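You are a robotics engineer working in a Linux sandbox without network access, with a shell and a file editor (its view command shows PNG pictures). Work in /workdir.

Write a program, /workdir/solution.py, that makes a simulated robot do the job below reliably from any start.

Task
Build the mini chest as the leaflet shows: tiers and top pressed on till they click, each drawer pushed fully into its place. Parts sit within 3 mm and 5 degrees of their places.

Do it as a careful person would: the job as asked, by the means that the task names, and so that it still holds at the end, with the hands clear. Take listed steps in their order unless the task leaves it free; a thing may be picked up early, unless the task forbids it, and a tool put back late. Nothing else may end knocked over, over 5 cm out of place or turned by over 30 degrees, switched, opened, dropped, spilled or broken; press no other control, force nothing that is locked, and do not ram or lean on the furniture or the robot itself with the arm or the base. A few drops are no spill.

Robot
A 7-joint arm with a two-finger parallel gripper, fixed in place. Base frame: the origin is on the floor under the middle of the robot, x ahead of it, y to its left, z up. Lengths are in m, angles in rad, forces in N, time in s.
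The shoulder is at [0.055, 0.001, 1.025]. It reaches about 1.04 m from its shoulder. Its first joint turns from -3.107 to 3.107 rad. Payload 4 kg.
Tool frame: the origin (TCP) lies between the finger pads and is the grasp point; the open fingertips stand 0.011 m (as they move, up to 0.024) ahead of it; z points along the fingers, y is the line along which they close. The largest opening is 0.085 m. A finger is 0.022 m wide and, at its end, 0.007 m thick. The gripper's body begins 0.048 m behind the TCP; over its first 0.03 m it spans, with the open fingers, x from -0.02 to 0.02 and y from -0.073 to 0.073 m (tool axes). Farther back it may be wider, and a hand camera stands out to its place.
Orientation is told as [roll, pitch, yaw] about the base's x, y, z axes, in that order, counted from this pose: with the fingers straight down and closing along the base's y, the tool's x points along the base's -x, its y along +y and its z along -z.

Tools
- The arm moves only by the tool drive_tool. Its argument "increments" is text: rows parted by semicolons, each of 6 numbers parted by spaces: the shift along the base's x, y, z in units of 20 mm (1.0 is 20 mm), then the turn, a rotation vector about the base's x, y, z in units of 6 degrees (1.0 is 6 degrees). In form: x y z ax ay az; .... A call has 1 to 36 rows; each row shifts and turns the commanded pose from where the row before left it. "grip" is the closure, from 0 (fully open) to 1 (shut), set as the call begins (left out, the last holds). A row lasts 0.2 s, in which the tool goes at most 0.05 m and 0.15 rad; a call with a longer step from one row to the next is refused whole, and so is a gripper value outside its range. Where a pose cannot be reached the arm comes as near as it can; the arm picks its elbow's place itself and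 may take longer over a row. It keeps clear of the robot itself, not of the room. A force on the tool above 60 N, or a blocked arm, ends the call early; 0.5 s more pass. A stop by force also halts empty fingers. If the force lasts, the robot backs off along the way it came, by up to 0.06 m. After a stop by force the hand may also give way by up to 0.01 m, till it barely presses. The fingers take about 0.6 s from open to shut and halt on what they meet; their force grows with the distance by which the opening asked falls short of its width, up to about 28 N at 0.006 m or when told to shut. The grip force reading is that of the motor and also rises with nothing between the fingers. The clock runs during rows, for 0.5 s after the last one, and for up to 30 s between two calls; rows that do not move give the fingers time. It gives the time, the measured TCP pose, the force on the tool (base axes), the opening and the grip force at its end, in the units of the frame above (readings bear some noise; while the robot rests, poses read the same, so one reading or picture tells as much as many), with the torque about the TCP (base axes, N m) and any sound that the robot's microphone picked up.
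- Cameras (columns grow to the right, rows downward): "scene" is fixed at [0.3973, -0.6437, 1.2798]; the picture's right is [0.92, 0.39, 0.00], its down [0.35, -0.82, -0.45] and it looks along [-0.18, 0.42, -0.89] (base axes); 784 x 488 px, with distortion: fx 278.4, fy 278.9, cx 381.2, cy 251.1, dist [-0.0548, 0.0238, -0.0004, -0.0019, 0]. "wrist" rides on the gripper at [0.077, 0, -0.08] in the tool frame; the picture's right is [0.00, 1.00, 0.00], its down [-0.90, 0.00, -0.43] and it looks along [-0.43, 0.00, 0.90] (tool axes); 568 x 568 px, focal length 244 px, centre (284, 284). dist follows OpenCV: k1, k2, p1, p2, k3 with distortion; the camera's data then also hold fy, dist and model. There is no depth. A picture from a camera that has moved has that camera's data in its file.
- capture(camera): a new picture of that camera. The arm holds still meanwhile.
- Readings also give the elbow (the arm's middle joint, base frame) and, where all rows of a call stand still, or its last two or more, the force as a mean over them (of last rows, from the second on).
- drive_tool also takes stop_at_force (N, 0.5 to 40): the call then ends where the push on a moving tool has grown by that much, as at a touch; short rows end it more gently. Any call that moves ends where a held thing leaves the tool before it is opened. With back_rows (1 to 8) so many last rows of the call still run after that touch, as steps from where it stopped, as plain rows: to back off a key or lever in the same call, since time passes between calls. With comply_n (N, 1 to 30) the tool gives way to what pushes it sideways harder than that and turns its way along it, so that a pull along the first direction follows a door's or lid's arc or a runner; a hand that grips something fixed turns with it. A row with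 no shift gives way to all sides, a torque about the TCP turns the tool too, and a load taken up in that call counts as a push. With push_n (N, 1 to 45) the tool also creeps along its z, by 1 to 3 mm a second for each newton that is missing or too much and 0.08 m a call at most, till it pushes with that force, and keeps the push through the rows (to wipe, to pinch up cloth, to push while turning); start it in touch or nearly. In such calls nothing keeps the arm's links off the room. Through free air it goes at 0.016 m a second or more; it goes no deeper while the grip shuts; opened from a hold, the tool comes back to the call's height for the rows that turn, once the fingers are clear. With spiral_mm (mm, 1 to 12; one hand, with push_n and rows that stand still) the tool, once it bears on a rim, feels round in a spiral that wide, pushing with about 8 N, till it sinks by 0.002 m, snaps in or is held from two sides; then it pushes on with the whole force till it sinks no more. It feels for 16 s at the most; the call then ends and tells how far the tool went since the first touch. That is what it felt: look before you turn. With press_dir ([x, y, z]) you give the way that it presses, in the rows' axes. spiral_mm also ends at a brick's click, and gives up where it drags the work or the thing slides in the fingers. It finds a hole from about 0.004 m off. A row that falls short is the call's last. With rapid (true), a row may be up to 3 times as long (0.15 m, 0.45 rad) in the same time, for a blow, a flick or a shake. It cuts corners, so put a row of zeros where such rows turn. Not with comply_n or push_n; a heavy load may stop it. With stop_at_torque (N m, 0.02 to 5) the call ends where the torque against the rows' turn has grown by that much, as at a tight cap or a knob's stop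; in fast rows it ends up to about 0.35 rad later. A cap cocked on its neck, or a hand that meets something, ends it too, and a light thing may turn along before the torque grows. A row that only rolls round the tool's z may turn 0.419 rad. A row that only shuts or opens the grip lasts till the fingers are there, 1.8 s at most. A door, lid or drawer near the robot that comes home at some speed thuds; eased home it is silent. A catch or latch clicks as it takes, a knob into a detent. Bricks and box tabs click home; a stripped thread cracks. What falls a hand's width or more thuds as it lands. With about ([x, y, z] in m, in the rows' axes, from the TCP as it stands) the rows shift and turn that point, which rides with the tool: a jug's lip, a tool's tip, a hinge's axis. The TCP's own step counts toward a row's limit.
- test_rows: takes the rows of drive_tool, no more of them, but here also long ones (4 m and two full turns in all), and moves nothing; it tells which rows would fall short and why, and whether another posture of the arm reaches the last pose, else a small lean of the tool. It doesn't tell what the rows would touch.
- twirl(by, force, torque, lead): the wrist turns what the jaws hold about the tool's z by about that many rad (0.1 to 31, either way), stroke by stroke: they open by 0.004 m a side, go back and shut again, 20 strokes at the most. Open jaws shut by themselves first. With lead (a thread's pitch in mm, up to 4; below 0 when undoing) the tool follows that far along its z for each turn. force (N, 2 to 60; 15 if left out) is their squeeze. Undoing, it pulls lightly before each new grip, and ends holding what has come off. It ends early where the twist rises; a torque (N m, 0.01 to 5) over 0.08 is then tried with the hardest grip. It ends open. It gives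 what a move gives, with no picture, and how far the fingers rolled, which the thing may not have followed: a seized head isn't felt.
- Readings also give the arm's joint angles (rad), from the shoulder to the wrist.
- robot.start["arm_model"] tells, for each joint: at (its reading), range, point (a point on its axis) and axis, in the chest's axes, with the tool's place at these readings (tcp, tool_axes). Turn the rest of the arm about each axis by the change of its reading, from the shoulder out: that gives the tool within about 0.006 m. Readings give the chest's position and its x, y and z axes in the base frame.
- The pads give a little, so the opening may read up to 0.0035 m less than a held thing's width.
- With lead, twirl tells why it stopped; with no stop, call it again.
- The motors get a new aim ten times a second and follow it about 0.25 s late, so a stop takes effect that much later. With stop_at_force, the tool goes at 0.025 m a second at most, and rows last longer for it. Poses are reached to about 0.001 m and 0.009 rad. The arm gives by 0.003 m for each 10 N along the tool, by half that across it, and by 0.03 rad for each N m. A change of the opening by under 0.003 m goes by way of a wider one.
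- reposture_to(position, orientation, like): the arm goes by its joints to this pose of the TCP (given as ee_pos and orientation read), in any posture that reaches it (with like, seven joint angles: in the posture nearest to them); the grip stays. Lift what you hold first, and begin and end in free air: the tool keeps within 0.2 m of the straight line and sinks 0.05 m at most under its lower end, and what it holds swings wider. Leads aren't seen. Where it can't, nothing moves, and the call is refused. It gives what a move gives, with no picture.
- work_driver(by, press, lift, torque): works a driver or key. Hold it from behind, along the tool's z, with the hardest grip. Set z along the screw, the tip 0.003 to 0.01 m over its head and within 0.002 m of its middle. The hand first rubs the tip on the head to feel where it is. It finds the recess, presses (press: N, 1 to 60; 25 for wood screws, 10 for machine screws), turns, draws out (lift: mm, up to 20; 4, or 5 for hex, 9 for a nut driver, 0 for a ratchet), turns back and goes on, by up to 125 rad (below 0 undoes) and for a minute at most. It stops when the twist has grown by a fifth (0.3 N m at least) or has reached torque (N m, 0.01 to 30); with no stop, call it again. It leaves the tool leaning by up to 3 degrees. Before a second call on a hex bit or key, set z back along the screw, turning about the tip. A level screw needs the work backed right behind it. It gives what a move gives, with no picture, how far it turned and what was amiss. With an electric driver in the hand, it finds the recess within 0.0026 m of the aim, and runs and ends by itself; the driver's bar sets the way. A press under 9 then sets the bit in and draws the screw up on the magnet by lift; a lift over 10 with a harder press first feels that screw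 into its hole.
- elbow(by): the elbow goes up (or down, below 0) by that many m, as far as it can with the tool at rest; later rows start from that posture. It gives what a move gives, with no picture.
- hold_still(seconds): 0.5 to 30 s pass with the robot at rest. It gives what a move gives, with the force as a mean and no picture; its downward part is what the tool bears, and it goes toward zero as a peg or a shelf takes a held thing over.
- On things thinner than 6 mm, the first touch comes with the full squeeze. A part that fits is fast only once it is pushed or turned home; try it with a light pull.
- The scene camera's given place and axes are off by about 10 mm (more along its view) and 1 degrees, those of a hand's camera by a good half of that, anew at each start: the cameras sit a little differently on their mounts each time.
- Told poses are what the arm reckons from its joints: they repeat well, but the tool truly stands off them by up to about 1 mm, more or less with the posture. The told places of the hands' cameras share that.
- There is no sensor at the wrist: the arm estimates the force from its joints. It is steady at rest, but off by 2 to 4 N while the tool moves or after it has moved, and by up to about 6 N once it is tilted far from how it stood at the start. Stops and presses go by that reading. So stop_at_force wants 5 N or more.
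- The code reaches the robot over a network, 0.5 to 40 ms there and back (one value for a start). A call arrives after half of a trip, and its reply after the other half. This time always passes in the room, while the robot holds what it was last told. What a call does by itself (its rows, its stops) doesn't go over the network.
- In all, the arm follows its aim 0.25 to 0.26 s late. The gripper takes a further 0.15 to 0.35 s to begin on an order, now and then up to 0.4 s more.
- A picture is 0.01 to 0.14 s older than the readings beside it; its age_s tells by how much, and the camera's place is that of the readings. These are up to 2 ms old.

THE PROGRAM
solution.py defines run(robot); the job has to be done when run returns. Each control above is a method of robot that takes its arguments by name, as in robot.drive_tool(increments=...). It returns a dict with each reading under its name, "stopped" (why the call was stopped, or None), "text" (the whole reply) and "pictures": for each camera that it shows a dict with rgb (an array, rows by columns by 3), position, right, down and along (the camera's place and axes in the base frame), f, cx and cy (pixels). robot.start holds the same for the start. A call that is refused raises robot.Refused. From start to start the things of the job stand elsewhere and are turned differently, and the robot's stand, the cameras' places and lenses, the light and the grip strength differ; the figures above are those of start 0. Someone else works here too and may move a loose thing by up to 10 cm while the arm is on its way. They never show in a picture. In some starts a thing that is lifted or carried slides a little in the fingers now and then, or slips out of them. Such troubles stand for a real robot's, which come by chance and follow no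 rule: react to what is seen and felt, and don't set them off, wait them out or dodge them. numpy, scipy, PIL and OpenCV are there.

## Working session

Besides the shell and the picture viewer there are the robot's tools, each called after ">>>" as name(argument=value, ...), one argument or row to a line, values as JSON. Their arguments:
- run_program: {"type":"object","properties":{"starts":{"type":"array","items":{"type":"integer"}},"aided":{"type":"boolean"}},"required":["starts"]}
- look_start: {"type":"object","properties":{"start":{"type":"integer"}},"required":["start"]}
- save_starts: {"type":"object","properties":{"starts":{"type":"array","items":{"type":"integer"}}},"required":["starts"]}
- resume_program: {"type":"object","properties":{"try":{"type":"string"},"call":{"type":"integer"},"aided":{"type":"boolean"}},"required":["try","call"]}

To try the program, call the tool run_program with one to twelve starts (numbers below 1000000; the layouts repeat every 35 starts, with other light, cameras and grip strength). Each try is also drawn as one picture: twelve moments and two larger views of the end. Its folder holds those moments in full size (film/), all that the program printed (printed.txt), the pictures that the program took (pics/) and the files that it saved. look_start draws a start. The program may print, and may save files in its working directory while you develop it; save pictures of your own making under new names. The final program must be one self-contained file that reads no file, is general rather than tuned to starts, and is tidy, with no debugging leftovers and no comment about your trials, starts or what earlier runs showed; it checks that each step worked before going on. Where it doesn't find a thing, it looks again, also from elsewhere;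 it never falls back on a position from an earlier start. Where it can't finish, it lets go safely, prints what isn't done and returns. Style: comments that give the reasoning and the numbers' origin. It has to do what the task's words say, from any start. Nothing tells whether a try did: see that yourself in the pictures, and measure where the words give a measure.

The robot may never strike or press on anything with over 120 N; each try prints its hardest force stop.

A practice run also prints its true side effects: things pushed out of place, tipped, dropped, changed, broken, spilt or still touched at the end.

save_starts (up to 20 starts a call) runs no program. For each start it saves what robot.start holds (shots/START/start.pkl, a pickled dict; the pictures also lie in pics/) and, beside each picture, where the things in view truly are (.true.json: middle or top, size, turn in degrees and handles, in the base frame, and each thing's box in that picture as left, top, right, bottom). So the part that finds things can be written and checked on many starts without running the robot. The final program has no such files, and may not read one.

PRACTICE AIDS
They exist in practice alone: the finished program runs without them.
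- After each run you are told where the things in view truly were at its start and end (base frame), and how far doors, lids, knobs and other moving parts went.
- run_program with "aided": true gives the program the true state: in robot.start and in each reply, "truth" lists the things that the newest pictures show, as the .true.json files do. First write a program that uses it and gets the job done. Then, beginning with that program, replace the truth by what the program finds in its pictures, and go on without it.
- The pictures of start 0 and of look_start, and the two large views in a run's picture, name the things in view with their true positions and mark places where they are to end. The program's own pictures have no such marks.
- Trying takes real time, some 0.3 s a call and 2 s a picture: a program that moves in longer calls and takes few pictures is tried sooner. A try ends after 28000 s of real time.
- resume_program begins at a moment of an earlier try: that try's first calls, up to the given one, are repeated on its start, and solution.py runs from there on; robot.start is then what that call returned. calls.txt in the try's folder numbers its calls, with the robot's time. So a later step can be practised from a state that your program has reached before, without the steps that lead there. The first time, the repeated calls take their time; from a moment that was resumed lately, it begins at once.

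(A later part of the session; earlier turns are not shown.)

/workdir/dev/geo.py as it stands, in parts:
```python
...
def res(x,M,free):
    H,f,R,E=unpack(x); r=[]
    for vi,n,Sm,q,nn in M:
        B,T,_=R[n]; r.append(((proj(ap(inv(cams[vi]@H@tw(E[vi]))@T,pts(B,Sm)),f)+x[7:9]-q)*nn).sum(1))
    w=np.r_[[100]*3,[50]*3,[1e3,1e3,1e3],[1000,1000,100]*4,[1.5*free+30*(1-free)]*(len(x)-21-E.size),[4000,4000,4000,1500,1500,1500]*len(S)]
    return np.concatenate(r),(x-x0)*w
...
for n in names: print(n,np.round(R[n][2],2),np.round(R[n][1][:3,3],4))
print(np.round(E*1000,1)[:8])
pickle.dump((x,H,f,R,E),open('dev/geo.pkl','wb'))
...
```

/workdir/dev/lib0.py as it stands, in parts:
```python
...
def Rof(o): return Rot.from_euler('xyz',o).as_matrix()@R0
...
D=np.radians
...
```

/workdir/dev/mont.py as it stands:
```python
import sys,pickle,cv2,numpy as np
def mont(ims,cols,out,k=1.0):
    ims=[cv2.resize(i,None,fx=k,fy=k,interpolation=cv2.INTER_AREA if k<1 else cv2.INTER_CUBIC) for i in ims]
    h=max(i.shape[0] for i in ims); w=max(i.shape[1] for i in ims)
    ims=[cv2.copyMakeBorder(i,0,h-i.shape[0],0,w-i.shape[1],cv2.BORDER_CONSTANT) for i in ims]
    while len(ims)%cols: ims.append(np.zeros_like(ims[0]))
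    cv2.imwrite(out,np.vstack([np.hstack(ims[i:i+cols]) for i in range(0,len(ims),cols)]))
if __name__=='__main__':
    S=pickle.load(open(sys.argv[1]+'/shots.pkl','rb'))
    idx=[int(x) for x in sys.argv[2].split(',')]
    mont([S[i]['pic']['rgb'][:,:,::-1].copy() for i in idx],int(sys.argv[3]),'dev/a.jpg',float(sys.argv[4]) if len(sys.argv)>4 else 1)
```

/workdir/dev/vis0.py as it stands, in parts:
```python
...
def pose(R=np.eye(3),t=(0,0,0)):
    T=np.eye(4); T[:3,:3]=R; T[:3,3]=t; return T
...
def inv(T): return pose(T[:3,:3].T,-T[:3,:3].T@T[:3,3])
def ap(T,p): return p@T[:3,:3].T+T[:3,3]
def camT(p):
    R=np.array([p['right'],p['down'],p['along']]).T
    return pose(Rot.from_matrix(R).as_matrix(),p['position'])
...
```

>>> run_program(
  starts=[1],
  aided=true,
)

```text
start 1: the program ran to its end; ended at 28 s after 21 calls; force stops 0; side effects: none; picture: runs/010_start1/film.png
truly, at the start (base frame, m): little yellow drawer middle [0.259, -0.747, 0.744], turned -5.0 degrees; little white drawer middle [0.427, -0.183, 0.744], turned -28.0 degrees; little orange drawer middle [0.629, -0.12, 0.744], turned -45.0 degrees; little yellow drawer middle [0.544, -0.067, 0.744], turned -138.0 degrees; little white drawer middle [0.163, -0.677, 0.741], turned -56.0 degrees; little orange drawer middle [0.359, -0.502, 0.744], turned 139.0 degrees; purple drawer tier middle [0.087, -0.547, 0.752], turned -7.0 degrees; teal drawer tier middle [0.727, -0.227, 0.752], turned 95.0 degrees; pink drawer tier middle [0.332, -0.307, 0.752], turned 104.0 degrees; trinket top middle [0.58, -0.304, 0.738], turned -45.0 degrees; blue project board middle [0.414, -0.364, 0.729], turned -135.0 degrees; drawer plinth middle [0.456, -0.406, 0.739], turned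 -135.0 degrees; mini chest leaflet middle [0.612, -0.577, 0.853], turned -131.0 degrees
truly, at the end (base frame, m): little yellow drawer middle [0.259, -0.747, 0.744], turned -5.0 degrees; little white drawer middle [0.163, -0.677, 0.741], turned -56.0 degrees; little orange drawer middle [0.359, -0.502, 0.744], turned 139.0 degrees; purple drawer tier middle [0.087, -0.547, 0.752], turned -7.0 degrees; teal drawer tier middle [0.727, -0.227, 0.752], turned 95.0 degrees; pink drawer tier middle [0.332, -0.307, 0.752], turned 104.0 degrees; trinket top middle [0.58, -0.304, 0.738], turned -45.0 degrees
go [ 0.35 -0.42  1.15] err [-0.8 -0.3 -0.4] [0. 0. 0.] None [-0.1, 0.0, -0.8] [-0.674, 0.534, 0.654, 0.876, -0.325, 1.815, -1.965] 0.0853 
go [ 0.24   -0.569   1.2388] err [ 0.2  0.  -0.1] [ 0.   -0.    0.11] None [4.5, 2.4, -2.6] [-1.969, 0.367, -0.278, 1.831, -1.777, 1.141, 0.106] 0.0853 
go [ 0.2402 -0.569   1.2387] err [0. 0. 0.] [0. 0. 0.] None [4.3, 1.9, -2.4] [-1.969, 0.367, -0.278, 1.831, -1.777, 1.141, 0.106] 0.0 
go [ 0.2405 -0.5689  1.2388] err [ 0.  -0.1 -0.2] [0. 0. 0.] None [2.7, 1.4, -2.1] [-1.874, 0.354, -0.152, 1.834, -1.796, 1.182, 1.662] 0.0 
go [ 0.2404 -0.569   1.2386] err [0. 0. 0.] [0. 0. 0.] None [2.8, 1.4, -2.0] [-1.874, 0.354, -0.152, 1.834, -1.796, 1.182, 1.662] 0.0555 
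go [ 0.2404 -0.569   1.2385] err [0. 0. 0.] [-0.38  0.26 -0.06] None [3.3, 1.7, -2.6] [-1.812, 0.351, -0.07, 1.838, -1.808, 1.211, 1.663] 0.0853
```

```bash
cd /workdir; cat > dev/grip.py <<'E'
import sys,pickle,glob; sys.path.insert(0,'dev')
from vis0 import *
from lib0 import Rof
from mont import mont
S=pickle.load(open(sorted(glob.glob('runs/*'))[-1]+'/shots.pkl','rb'))[::2]
out=[]
for i,ax in [(0,0),(1,0),(2,1),(3,1),(4,1)]:
    s=S[i]; p=s['pic']; k=2.5
    u,v=np.meshgrid(np.arange(-260*k,50*k)/k,np.arange(-90*k,130*k)/k)
    P=np.zeros((u.size,3)); P[:,2]=u.ravel()/1000; P[:,ax]=v.ravel()/1000
    Pc=ap(inv(camT(p))@pose(Rof(s['o']),s['ee']),P)
    uv=cv2.projectPoints(Pc,np.zeros(3),np.zeros(3),np.array([[p['f'],0,p['cx']],[0,p.get('fy',p['f']),p['cy']],[0,0,1]]),np.array(p.get('dist',np.zeros(5))))[0][:,0].astype('f4')
    im=cv2.remap(p['rgb'][:,:,::-1].copy(),uv[:,0].reshape(u.shape),uv[:,1].reshape(u.shape),cv2.INTER_CUBIC)
    im=(255*(im/255.)**.6).astype('u1')
    for a in range(-260,50,20):
        for b in range(-80,130,20): cv2.drawMarker(im,(int((a+260)*k),int((b+90)*k)),(0,255,0) if a%100 and b else (0,0,255),cv2.MARKER_CROSS,6)
    out.append(im)
mont([out[i] for i in (0,1,2,4)],2,'dev/a.jpg')
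E
python3 dev/grip.py
```

```text
(no output)
```

View /workdir/dev/a.jpg

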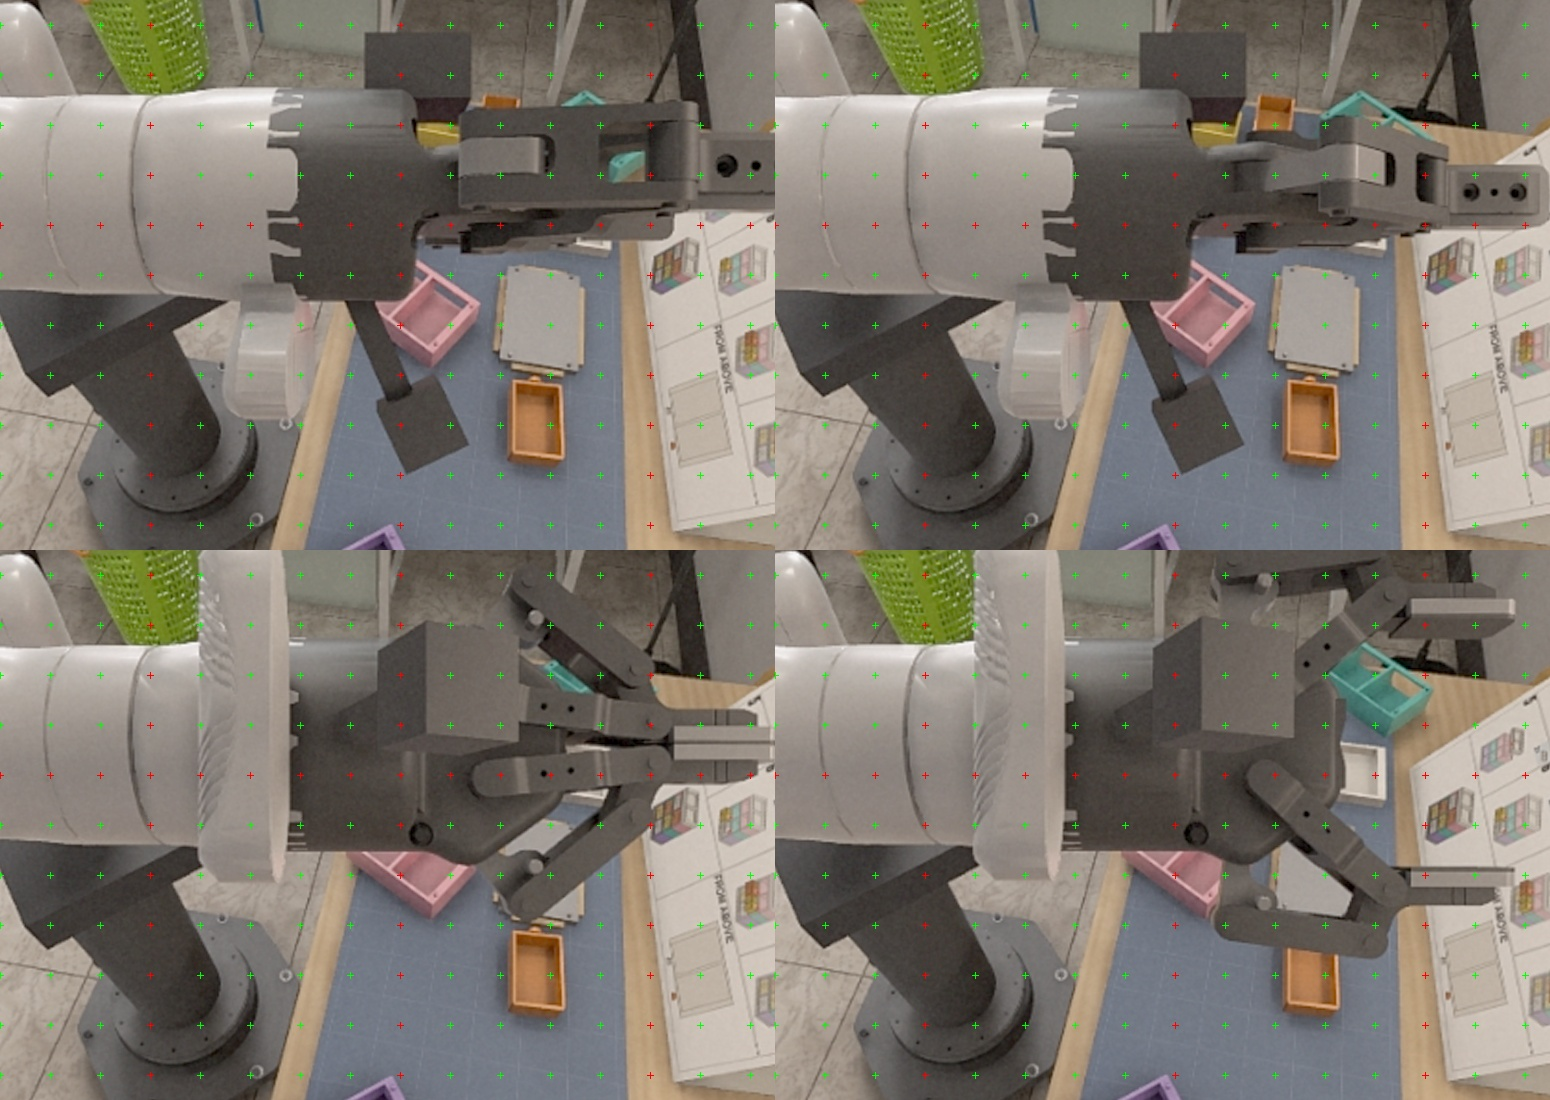

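```bash
cd /workdir; python3 - <<'E'
import pickle,cv2,numpy as np,sys
sys.path.insert(0,'dev')
from mont import mont
S=pickle.load(open('runs/010_start1/shots.pkl','rb'))[::2]
g=lambda im:(255*(im[:,:,::-1]/255.)**.6).astype('u1')
ims=[g(S[i]['pic']['rgb'])[60:360,250:650] for i in (0,2)]
for s,(x,y) in [(12,(240,100)),(14,(140,110)),(11,(320,110)),(6,(110,110))]:
    im=pickle.load(open(f'shots/{s}/start.pkl','rb'))['pictures']['scene']['rgb']
    ims.append(cv2.resize(g(im)[y-75:y+75,x-100:x+100],None,fx=2,fy=2,interpolation=cv2.INTER_CUBIC))
mont(ims,3,'dev/a.jpg',1.2)
E
```

```text
(no output)
```

View /workdir/dev/a.jpg

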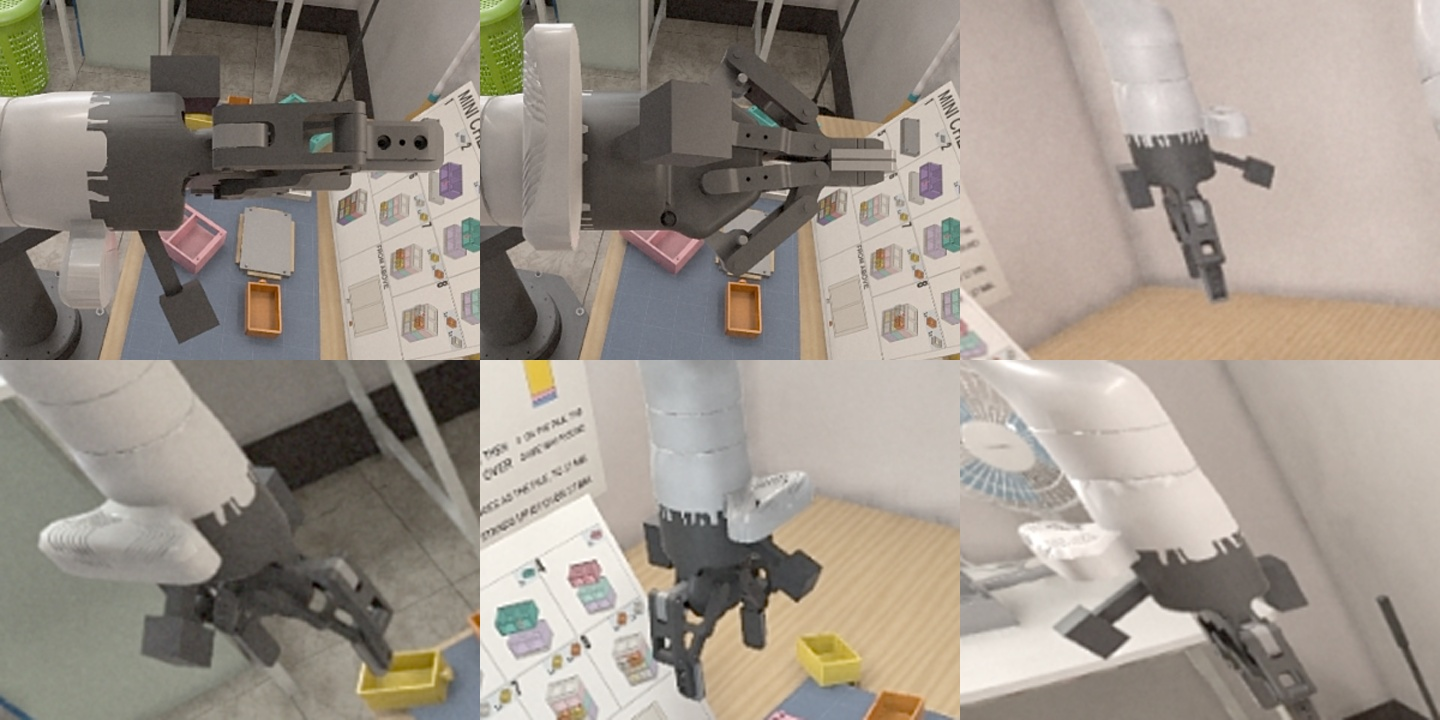

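```bash
cd /workdir; cat > dev/col.py <<'E'
import json,pickle,cv2,numpy as np
cols={'yellow':(0,255,255),'orange':(0,128,255),'white':(255,255,255),'trinket':(200,255,200),'purple':(255,0,160),'teal':(160,200,0),'pink':(200,150,255),'plinth':(120,120,120),'board':(255,80,0),'wood':(30,80,130)}
can=np.zeros((800,1600,3),'u1'); D={}
def ch(c): c=np.asarray(c,float)+4; return np.array([np.log(c[0]/c[1]),np.log(c[2]/c[1])])
for s in range(35):
    d=pickle.load(open(f'shots/{s}/start.pkl','rb'))
    for cam in('wrist','scene'):
        im=cv2.GaussianBlur(d['pictures'][cam]['rgb'],(0,0),1); T=json.load(open(f'shots/{s}/pics/000_{cam}.true.json'))['things']
        f=im.astype(float)+4; a=np.log(f[...,0]/f[...,1]); b=np.log(f[...,2]/f[...,1])
        bl=(b-a>.2)&(a<.05)&(a>-.45)&(b>.05)&(b<.5)&(f[...,1]>45)
        bl=cv2.erode(bl.astype('u1'),np.ones((5,5)))>0
        if bl.sum()<300: continue
        B=np.median(im[bl],0); L=[('board',B)]
        near=cv2.dilate(bl.astype('u1'),np.ones((41,41)))>0
        w=near&(a>.15)&(a<.5)&(b<-.25)&(b>-.75)
        if w.sum()>100: L.append(('wood',np.median(im[w],0)))
        for t in T:
            k=[c for c in cols if c in t['name']]
            if not k or 'box' not in t or k[0]=='board' or 'chest' in t['name']: continue
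            x0,y0,x1,y1=t['box']
            if x0<0 or y0<0 or x1>im.shape[1] or y1>(330 if cam=='wrist' else 488): continue
            p=im[int(y0+.3*(y1-y0)):int(y0+.7*(y1-y0)),int(x0+.3*(x1-x0)):int(x0+.7*(x1-x0))].reshape(-1,3)
            L.append((k[0],np.median(p,0)))
        for k,c in L:
            for o,v in((0,ch(c)),(800,ch(c)-ch(B)+[-.17,.22])):
                cv2.circle(can,(int(o+450+v[0]*260),int(230-v[1]*260)),3,cols[k],-1)
            D.setdefault(k,[]).append(np.r_[ch(c)-ch(B)+[-.17,.22],np.log((c.max()+4)/(B.max()+4)),ch(c),c.max()])
for o in(0,800):
    for v in np.arange(-2,1.6,.5):
        cv2.line(can,(int(o+450+v*260),0),(int(o+450+v*260),800),(50,50,50)); cv2.line(can,(o,int(230-v*260)),(o+800,int(230-v*260)),(50,50,50))
cv2.imwrite('dev/a.png',cv2.resize(can,None,fx=.75,fy=.75,interpolation=cv2.INTER_AREA))
for k,v in D.items(): print(k,len(v),np.round(np.percentile(v,[3,50,97],axis=0).T,2).tolist())
E
python3 dev/col.py
```

```text
board 47 [[-0.17, -0.17, -0.17], [0.22, 0.22, 0.22], [0.0, 0.0, 0.0], [-0.17, -0.09, -0.06], [0.13, 0.16, 0.21], [87.14, 110.0, 144.62]]
wood 47 [[0.13, 0.17, 0.2], [-0.32, -0.29, -0.26], [0.3, 0.42, 0.51], [0.19, 0.24, 0.28], [-0.39, -0.35, -0.31], [135.14, 165.0, 219.0]]
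white 68 [[-0.02, 0.01, 0.03], [-0.06, -0.04, 0.0], [0.08, 0.38, 0.6], [0.01, 0.08, 0.12], [-0.15, -0.09, -0.03], [109.52, 158.5, 214.37]]
yellow 61 [[0.11, 0.16, 0.22], [-1.23, -0.98, -0.51], [0.13, 0.35, 0.58], [0.13, 0.22, 0.31], [-1.3, -1.03, -0.55], [114.6, 160.5, 210.0]]
orange 68 [[0.34, 0.54, 0.63], [-1.05, -0.75, -0.18], [0.08, 0.33, 0.77], [0.4, 0.6, 0.72], [-1.12, -0.81, -0.26], [113.03, 150.5, 212.98]]
purple 36 [[0.14, 0.2, 0.25], [0.39, 0.5, 0.59], [-0.21, 0.09, 0.28], [0.18, 0.26, 0.34], [0.31, 0.45, 0.55], [91.05, 118.0, 184.4]]
teal 22 [[-1.08, -0.91, -0.7], [-0.09, -0.06, -0.03], [-0.23, -0.03, 0.14], [-1.05, -0.85, -0.61], [-0.17, -0.12, -0.06], [78.41, 102.0, 125.11]]
pink 34 [[0.34, 0.45, 0.56], [0.06, 0.11, 0.16], [0.06, 0.39, 0.54], [0.4, 0.51, 0.62], [-0.01, 0.04, 0.12], [122.89, 158.75, 192.75]]
trinket 28 [[-0.02, 0.0, 0.01], [-0.05, -0.03, -0.01], [0.47, 0.6, 0.76], [-0.01, 0.08, 0.11], [-0.12, -0.09, -0.05], [162.0, 203.0, 234.76]]
plinth 24 [[-0.03, -0.02, -0.01], [0.01, 0.03, 0.04], [0.1, 0.34, 0.45], [-0.01, 0.05, 0.08], [-0.07, -0.04, 0.0], [116.0, 157.5, 214.93]]
```

View /workdir/dev/a.png

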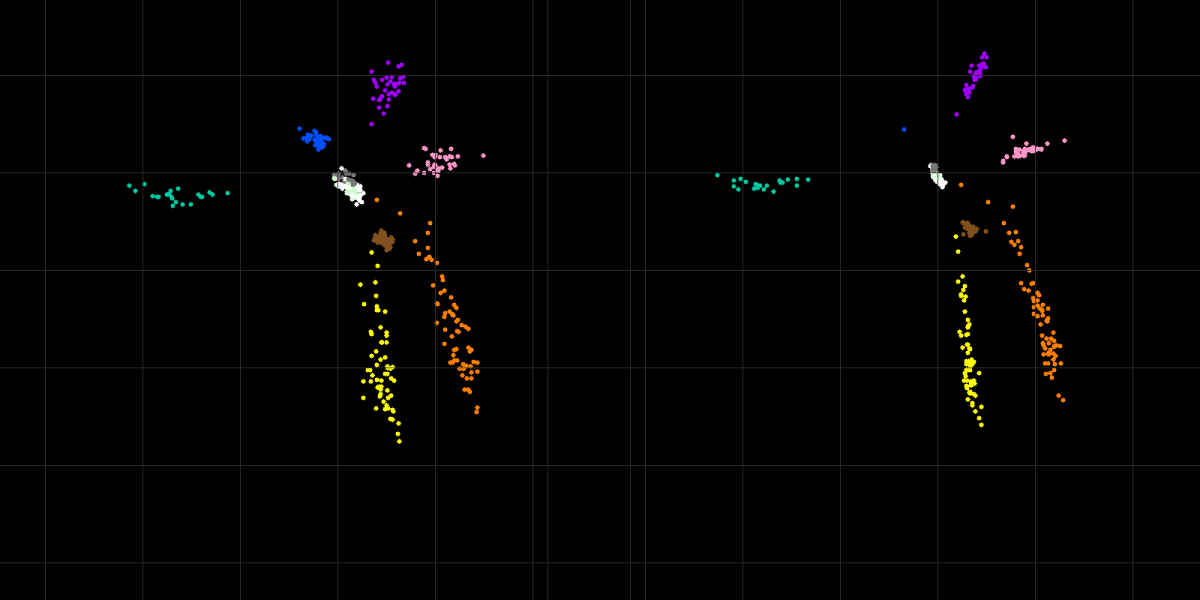

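```bash
cd /workdir; python3 - <<'E'
import sys,pickle; sys.path.insert(0,'dev')
from vis0 import *
from lib0 import Rof
S=pickle.load(open('runs/005_start1/shots.pkl','rb'))[4:]
for s in S[::2]:
    A=inv(pose(Rof(s['o']),s['ee']))@camT(s['pic']); print(s['tag'],np.round(A[:3,3]*1000,1),np.round(Rot.from_matrix(A[:3,:3]).as_euler('xyz',degrees=True),2))
E
sed -e "s/^cams=.*/from lib0 import Rof\ncams=[pose(Rof(s['o']),s['ee'])@inv(pose(Rof(S[0]['o']),S[0]['ee']))@camT(S[0]['pic']) for s in S]/" -e "s/geo.pkl/geo2.pkl/" dev/geo.py > dev/geo2.py; for f in geo geo2; do sed -e 's/4000,4000,4000,1500,1500,1500/1500,1500,1500,1500,1500,1500/' -e 's/print(np.round(E\*1000,1)\[:8\])/print(E.std(0)*1000)/' -e 's/^pickle.dump.*/sys.exit()/' dev/$f.py > /tmp/g.py; python3 /tmp/g.py | tail -6; done
```

```text
grip [ 76.1   0.6 -79.4] [-2.545e+01  7.000e-02  9.005e+01]
plinth [ 76.4  -0.6 -79.5] [-2.548e+01  1.000e-02  9.005e+01]
plinth [ 77.    0.5 -79.1] [-2.549e+01 -1.000e-02  9.001e+01]
plinth [ 77.    0.5 -79. ] [-2.552e+01 -1.000e-02  8.999e+01]
pink [ 77.6  -0.5 -79.5] [-2.551e+01  6.000e-02  9.000e+01]
pink [ 77.9   0.8 -79.6] [-2.558e+01 -5.000e-02  9.002e+01]
pink [ 77.5   0.8 -79.2] [-2.554e+01 -5.000e-02  9.007e+01]
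white [ 77.   -0.7 -79.4] [-2.549e+01 -3.000e-02  9.000e+01]
white [ 77.8   0.1 -79.5] [-2.556e+01  5.000e-02  9.002e+01]
top [ 77.6   0.8 -79.3] [-2.547e+01 -5.000e-02  9.009e+01]
top [ 76.7  -0.7 -79.6] [-2.546e+01  3.000e-02  9.003e+01]
2 0.12360198469712375 [5.67 2.78 2.69] [-0.23  0.23 -0.01] [ 0.  0. -0.]
plinth [67.68 44.89 13.74] [ 0.4566 -0.4061  0.729 ]
pink [68.04 45.14 39.79  9.89  2.52  4.08  2.58  7.91  4.54] [ 0.3329 -0.3068  0.729 ]
white [27.05 42.46 30.11  2.89  3.    2.63  3.  ] [ 0.4305 -0.1782  0.729 ]
top [67.99 45.14 17.62  9.87  2.5   3.99  3.96  4.  ] [ 0.5803 -0.3039  0.729 ]
[0.12331784 0.15105995 0.16342861 0.11249418 0.08016194 0.13472737]
2 0.12709304199356353 [5.08 1.87 2.29] [-0.28  0.19 -0.11] [ 0.  0. -0.]
plinth [67.73 44.92 13.69] [ 0.4561 -0.406   0.729 ]
pink [67.99 45.11 39.78  9.88  2.52  4.07  2.61  7.9   4.52] [ 0.3324 -0.3066  0.729 ]
white [27.06 42.48 30.13  2.89  3.    2.65  3.  ] [ 0.4298 -0.178   0.729 ]
top [67.98 45.14 17.61  9.87  2.49  3.99  3.96  4.  ] [ 0.5797 -0.3038  0.729 ]
[0.12993232 0.14084981 0.204171   0.10803975 0.09230164 0.1695693 ]
```

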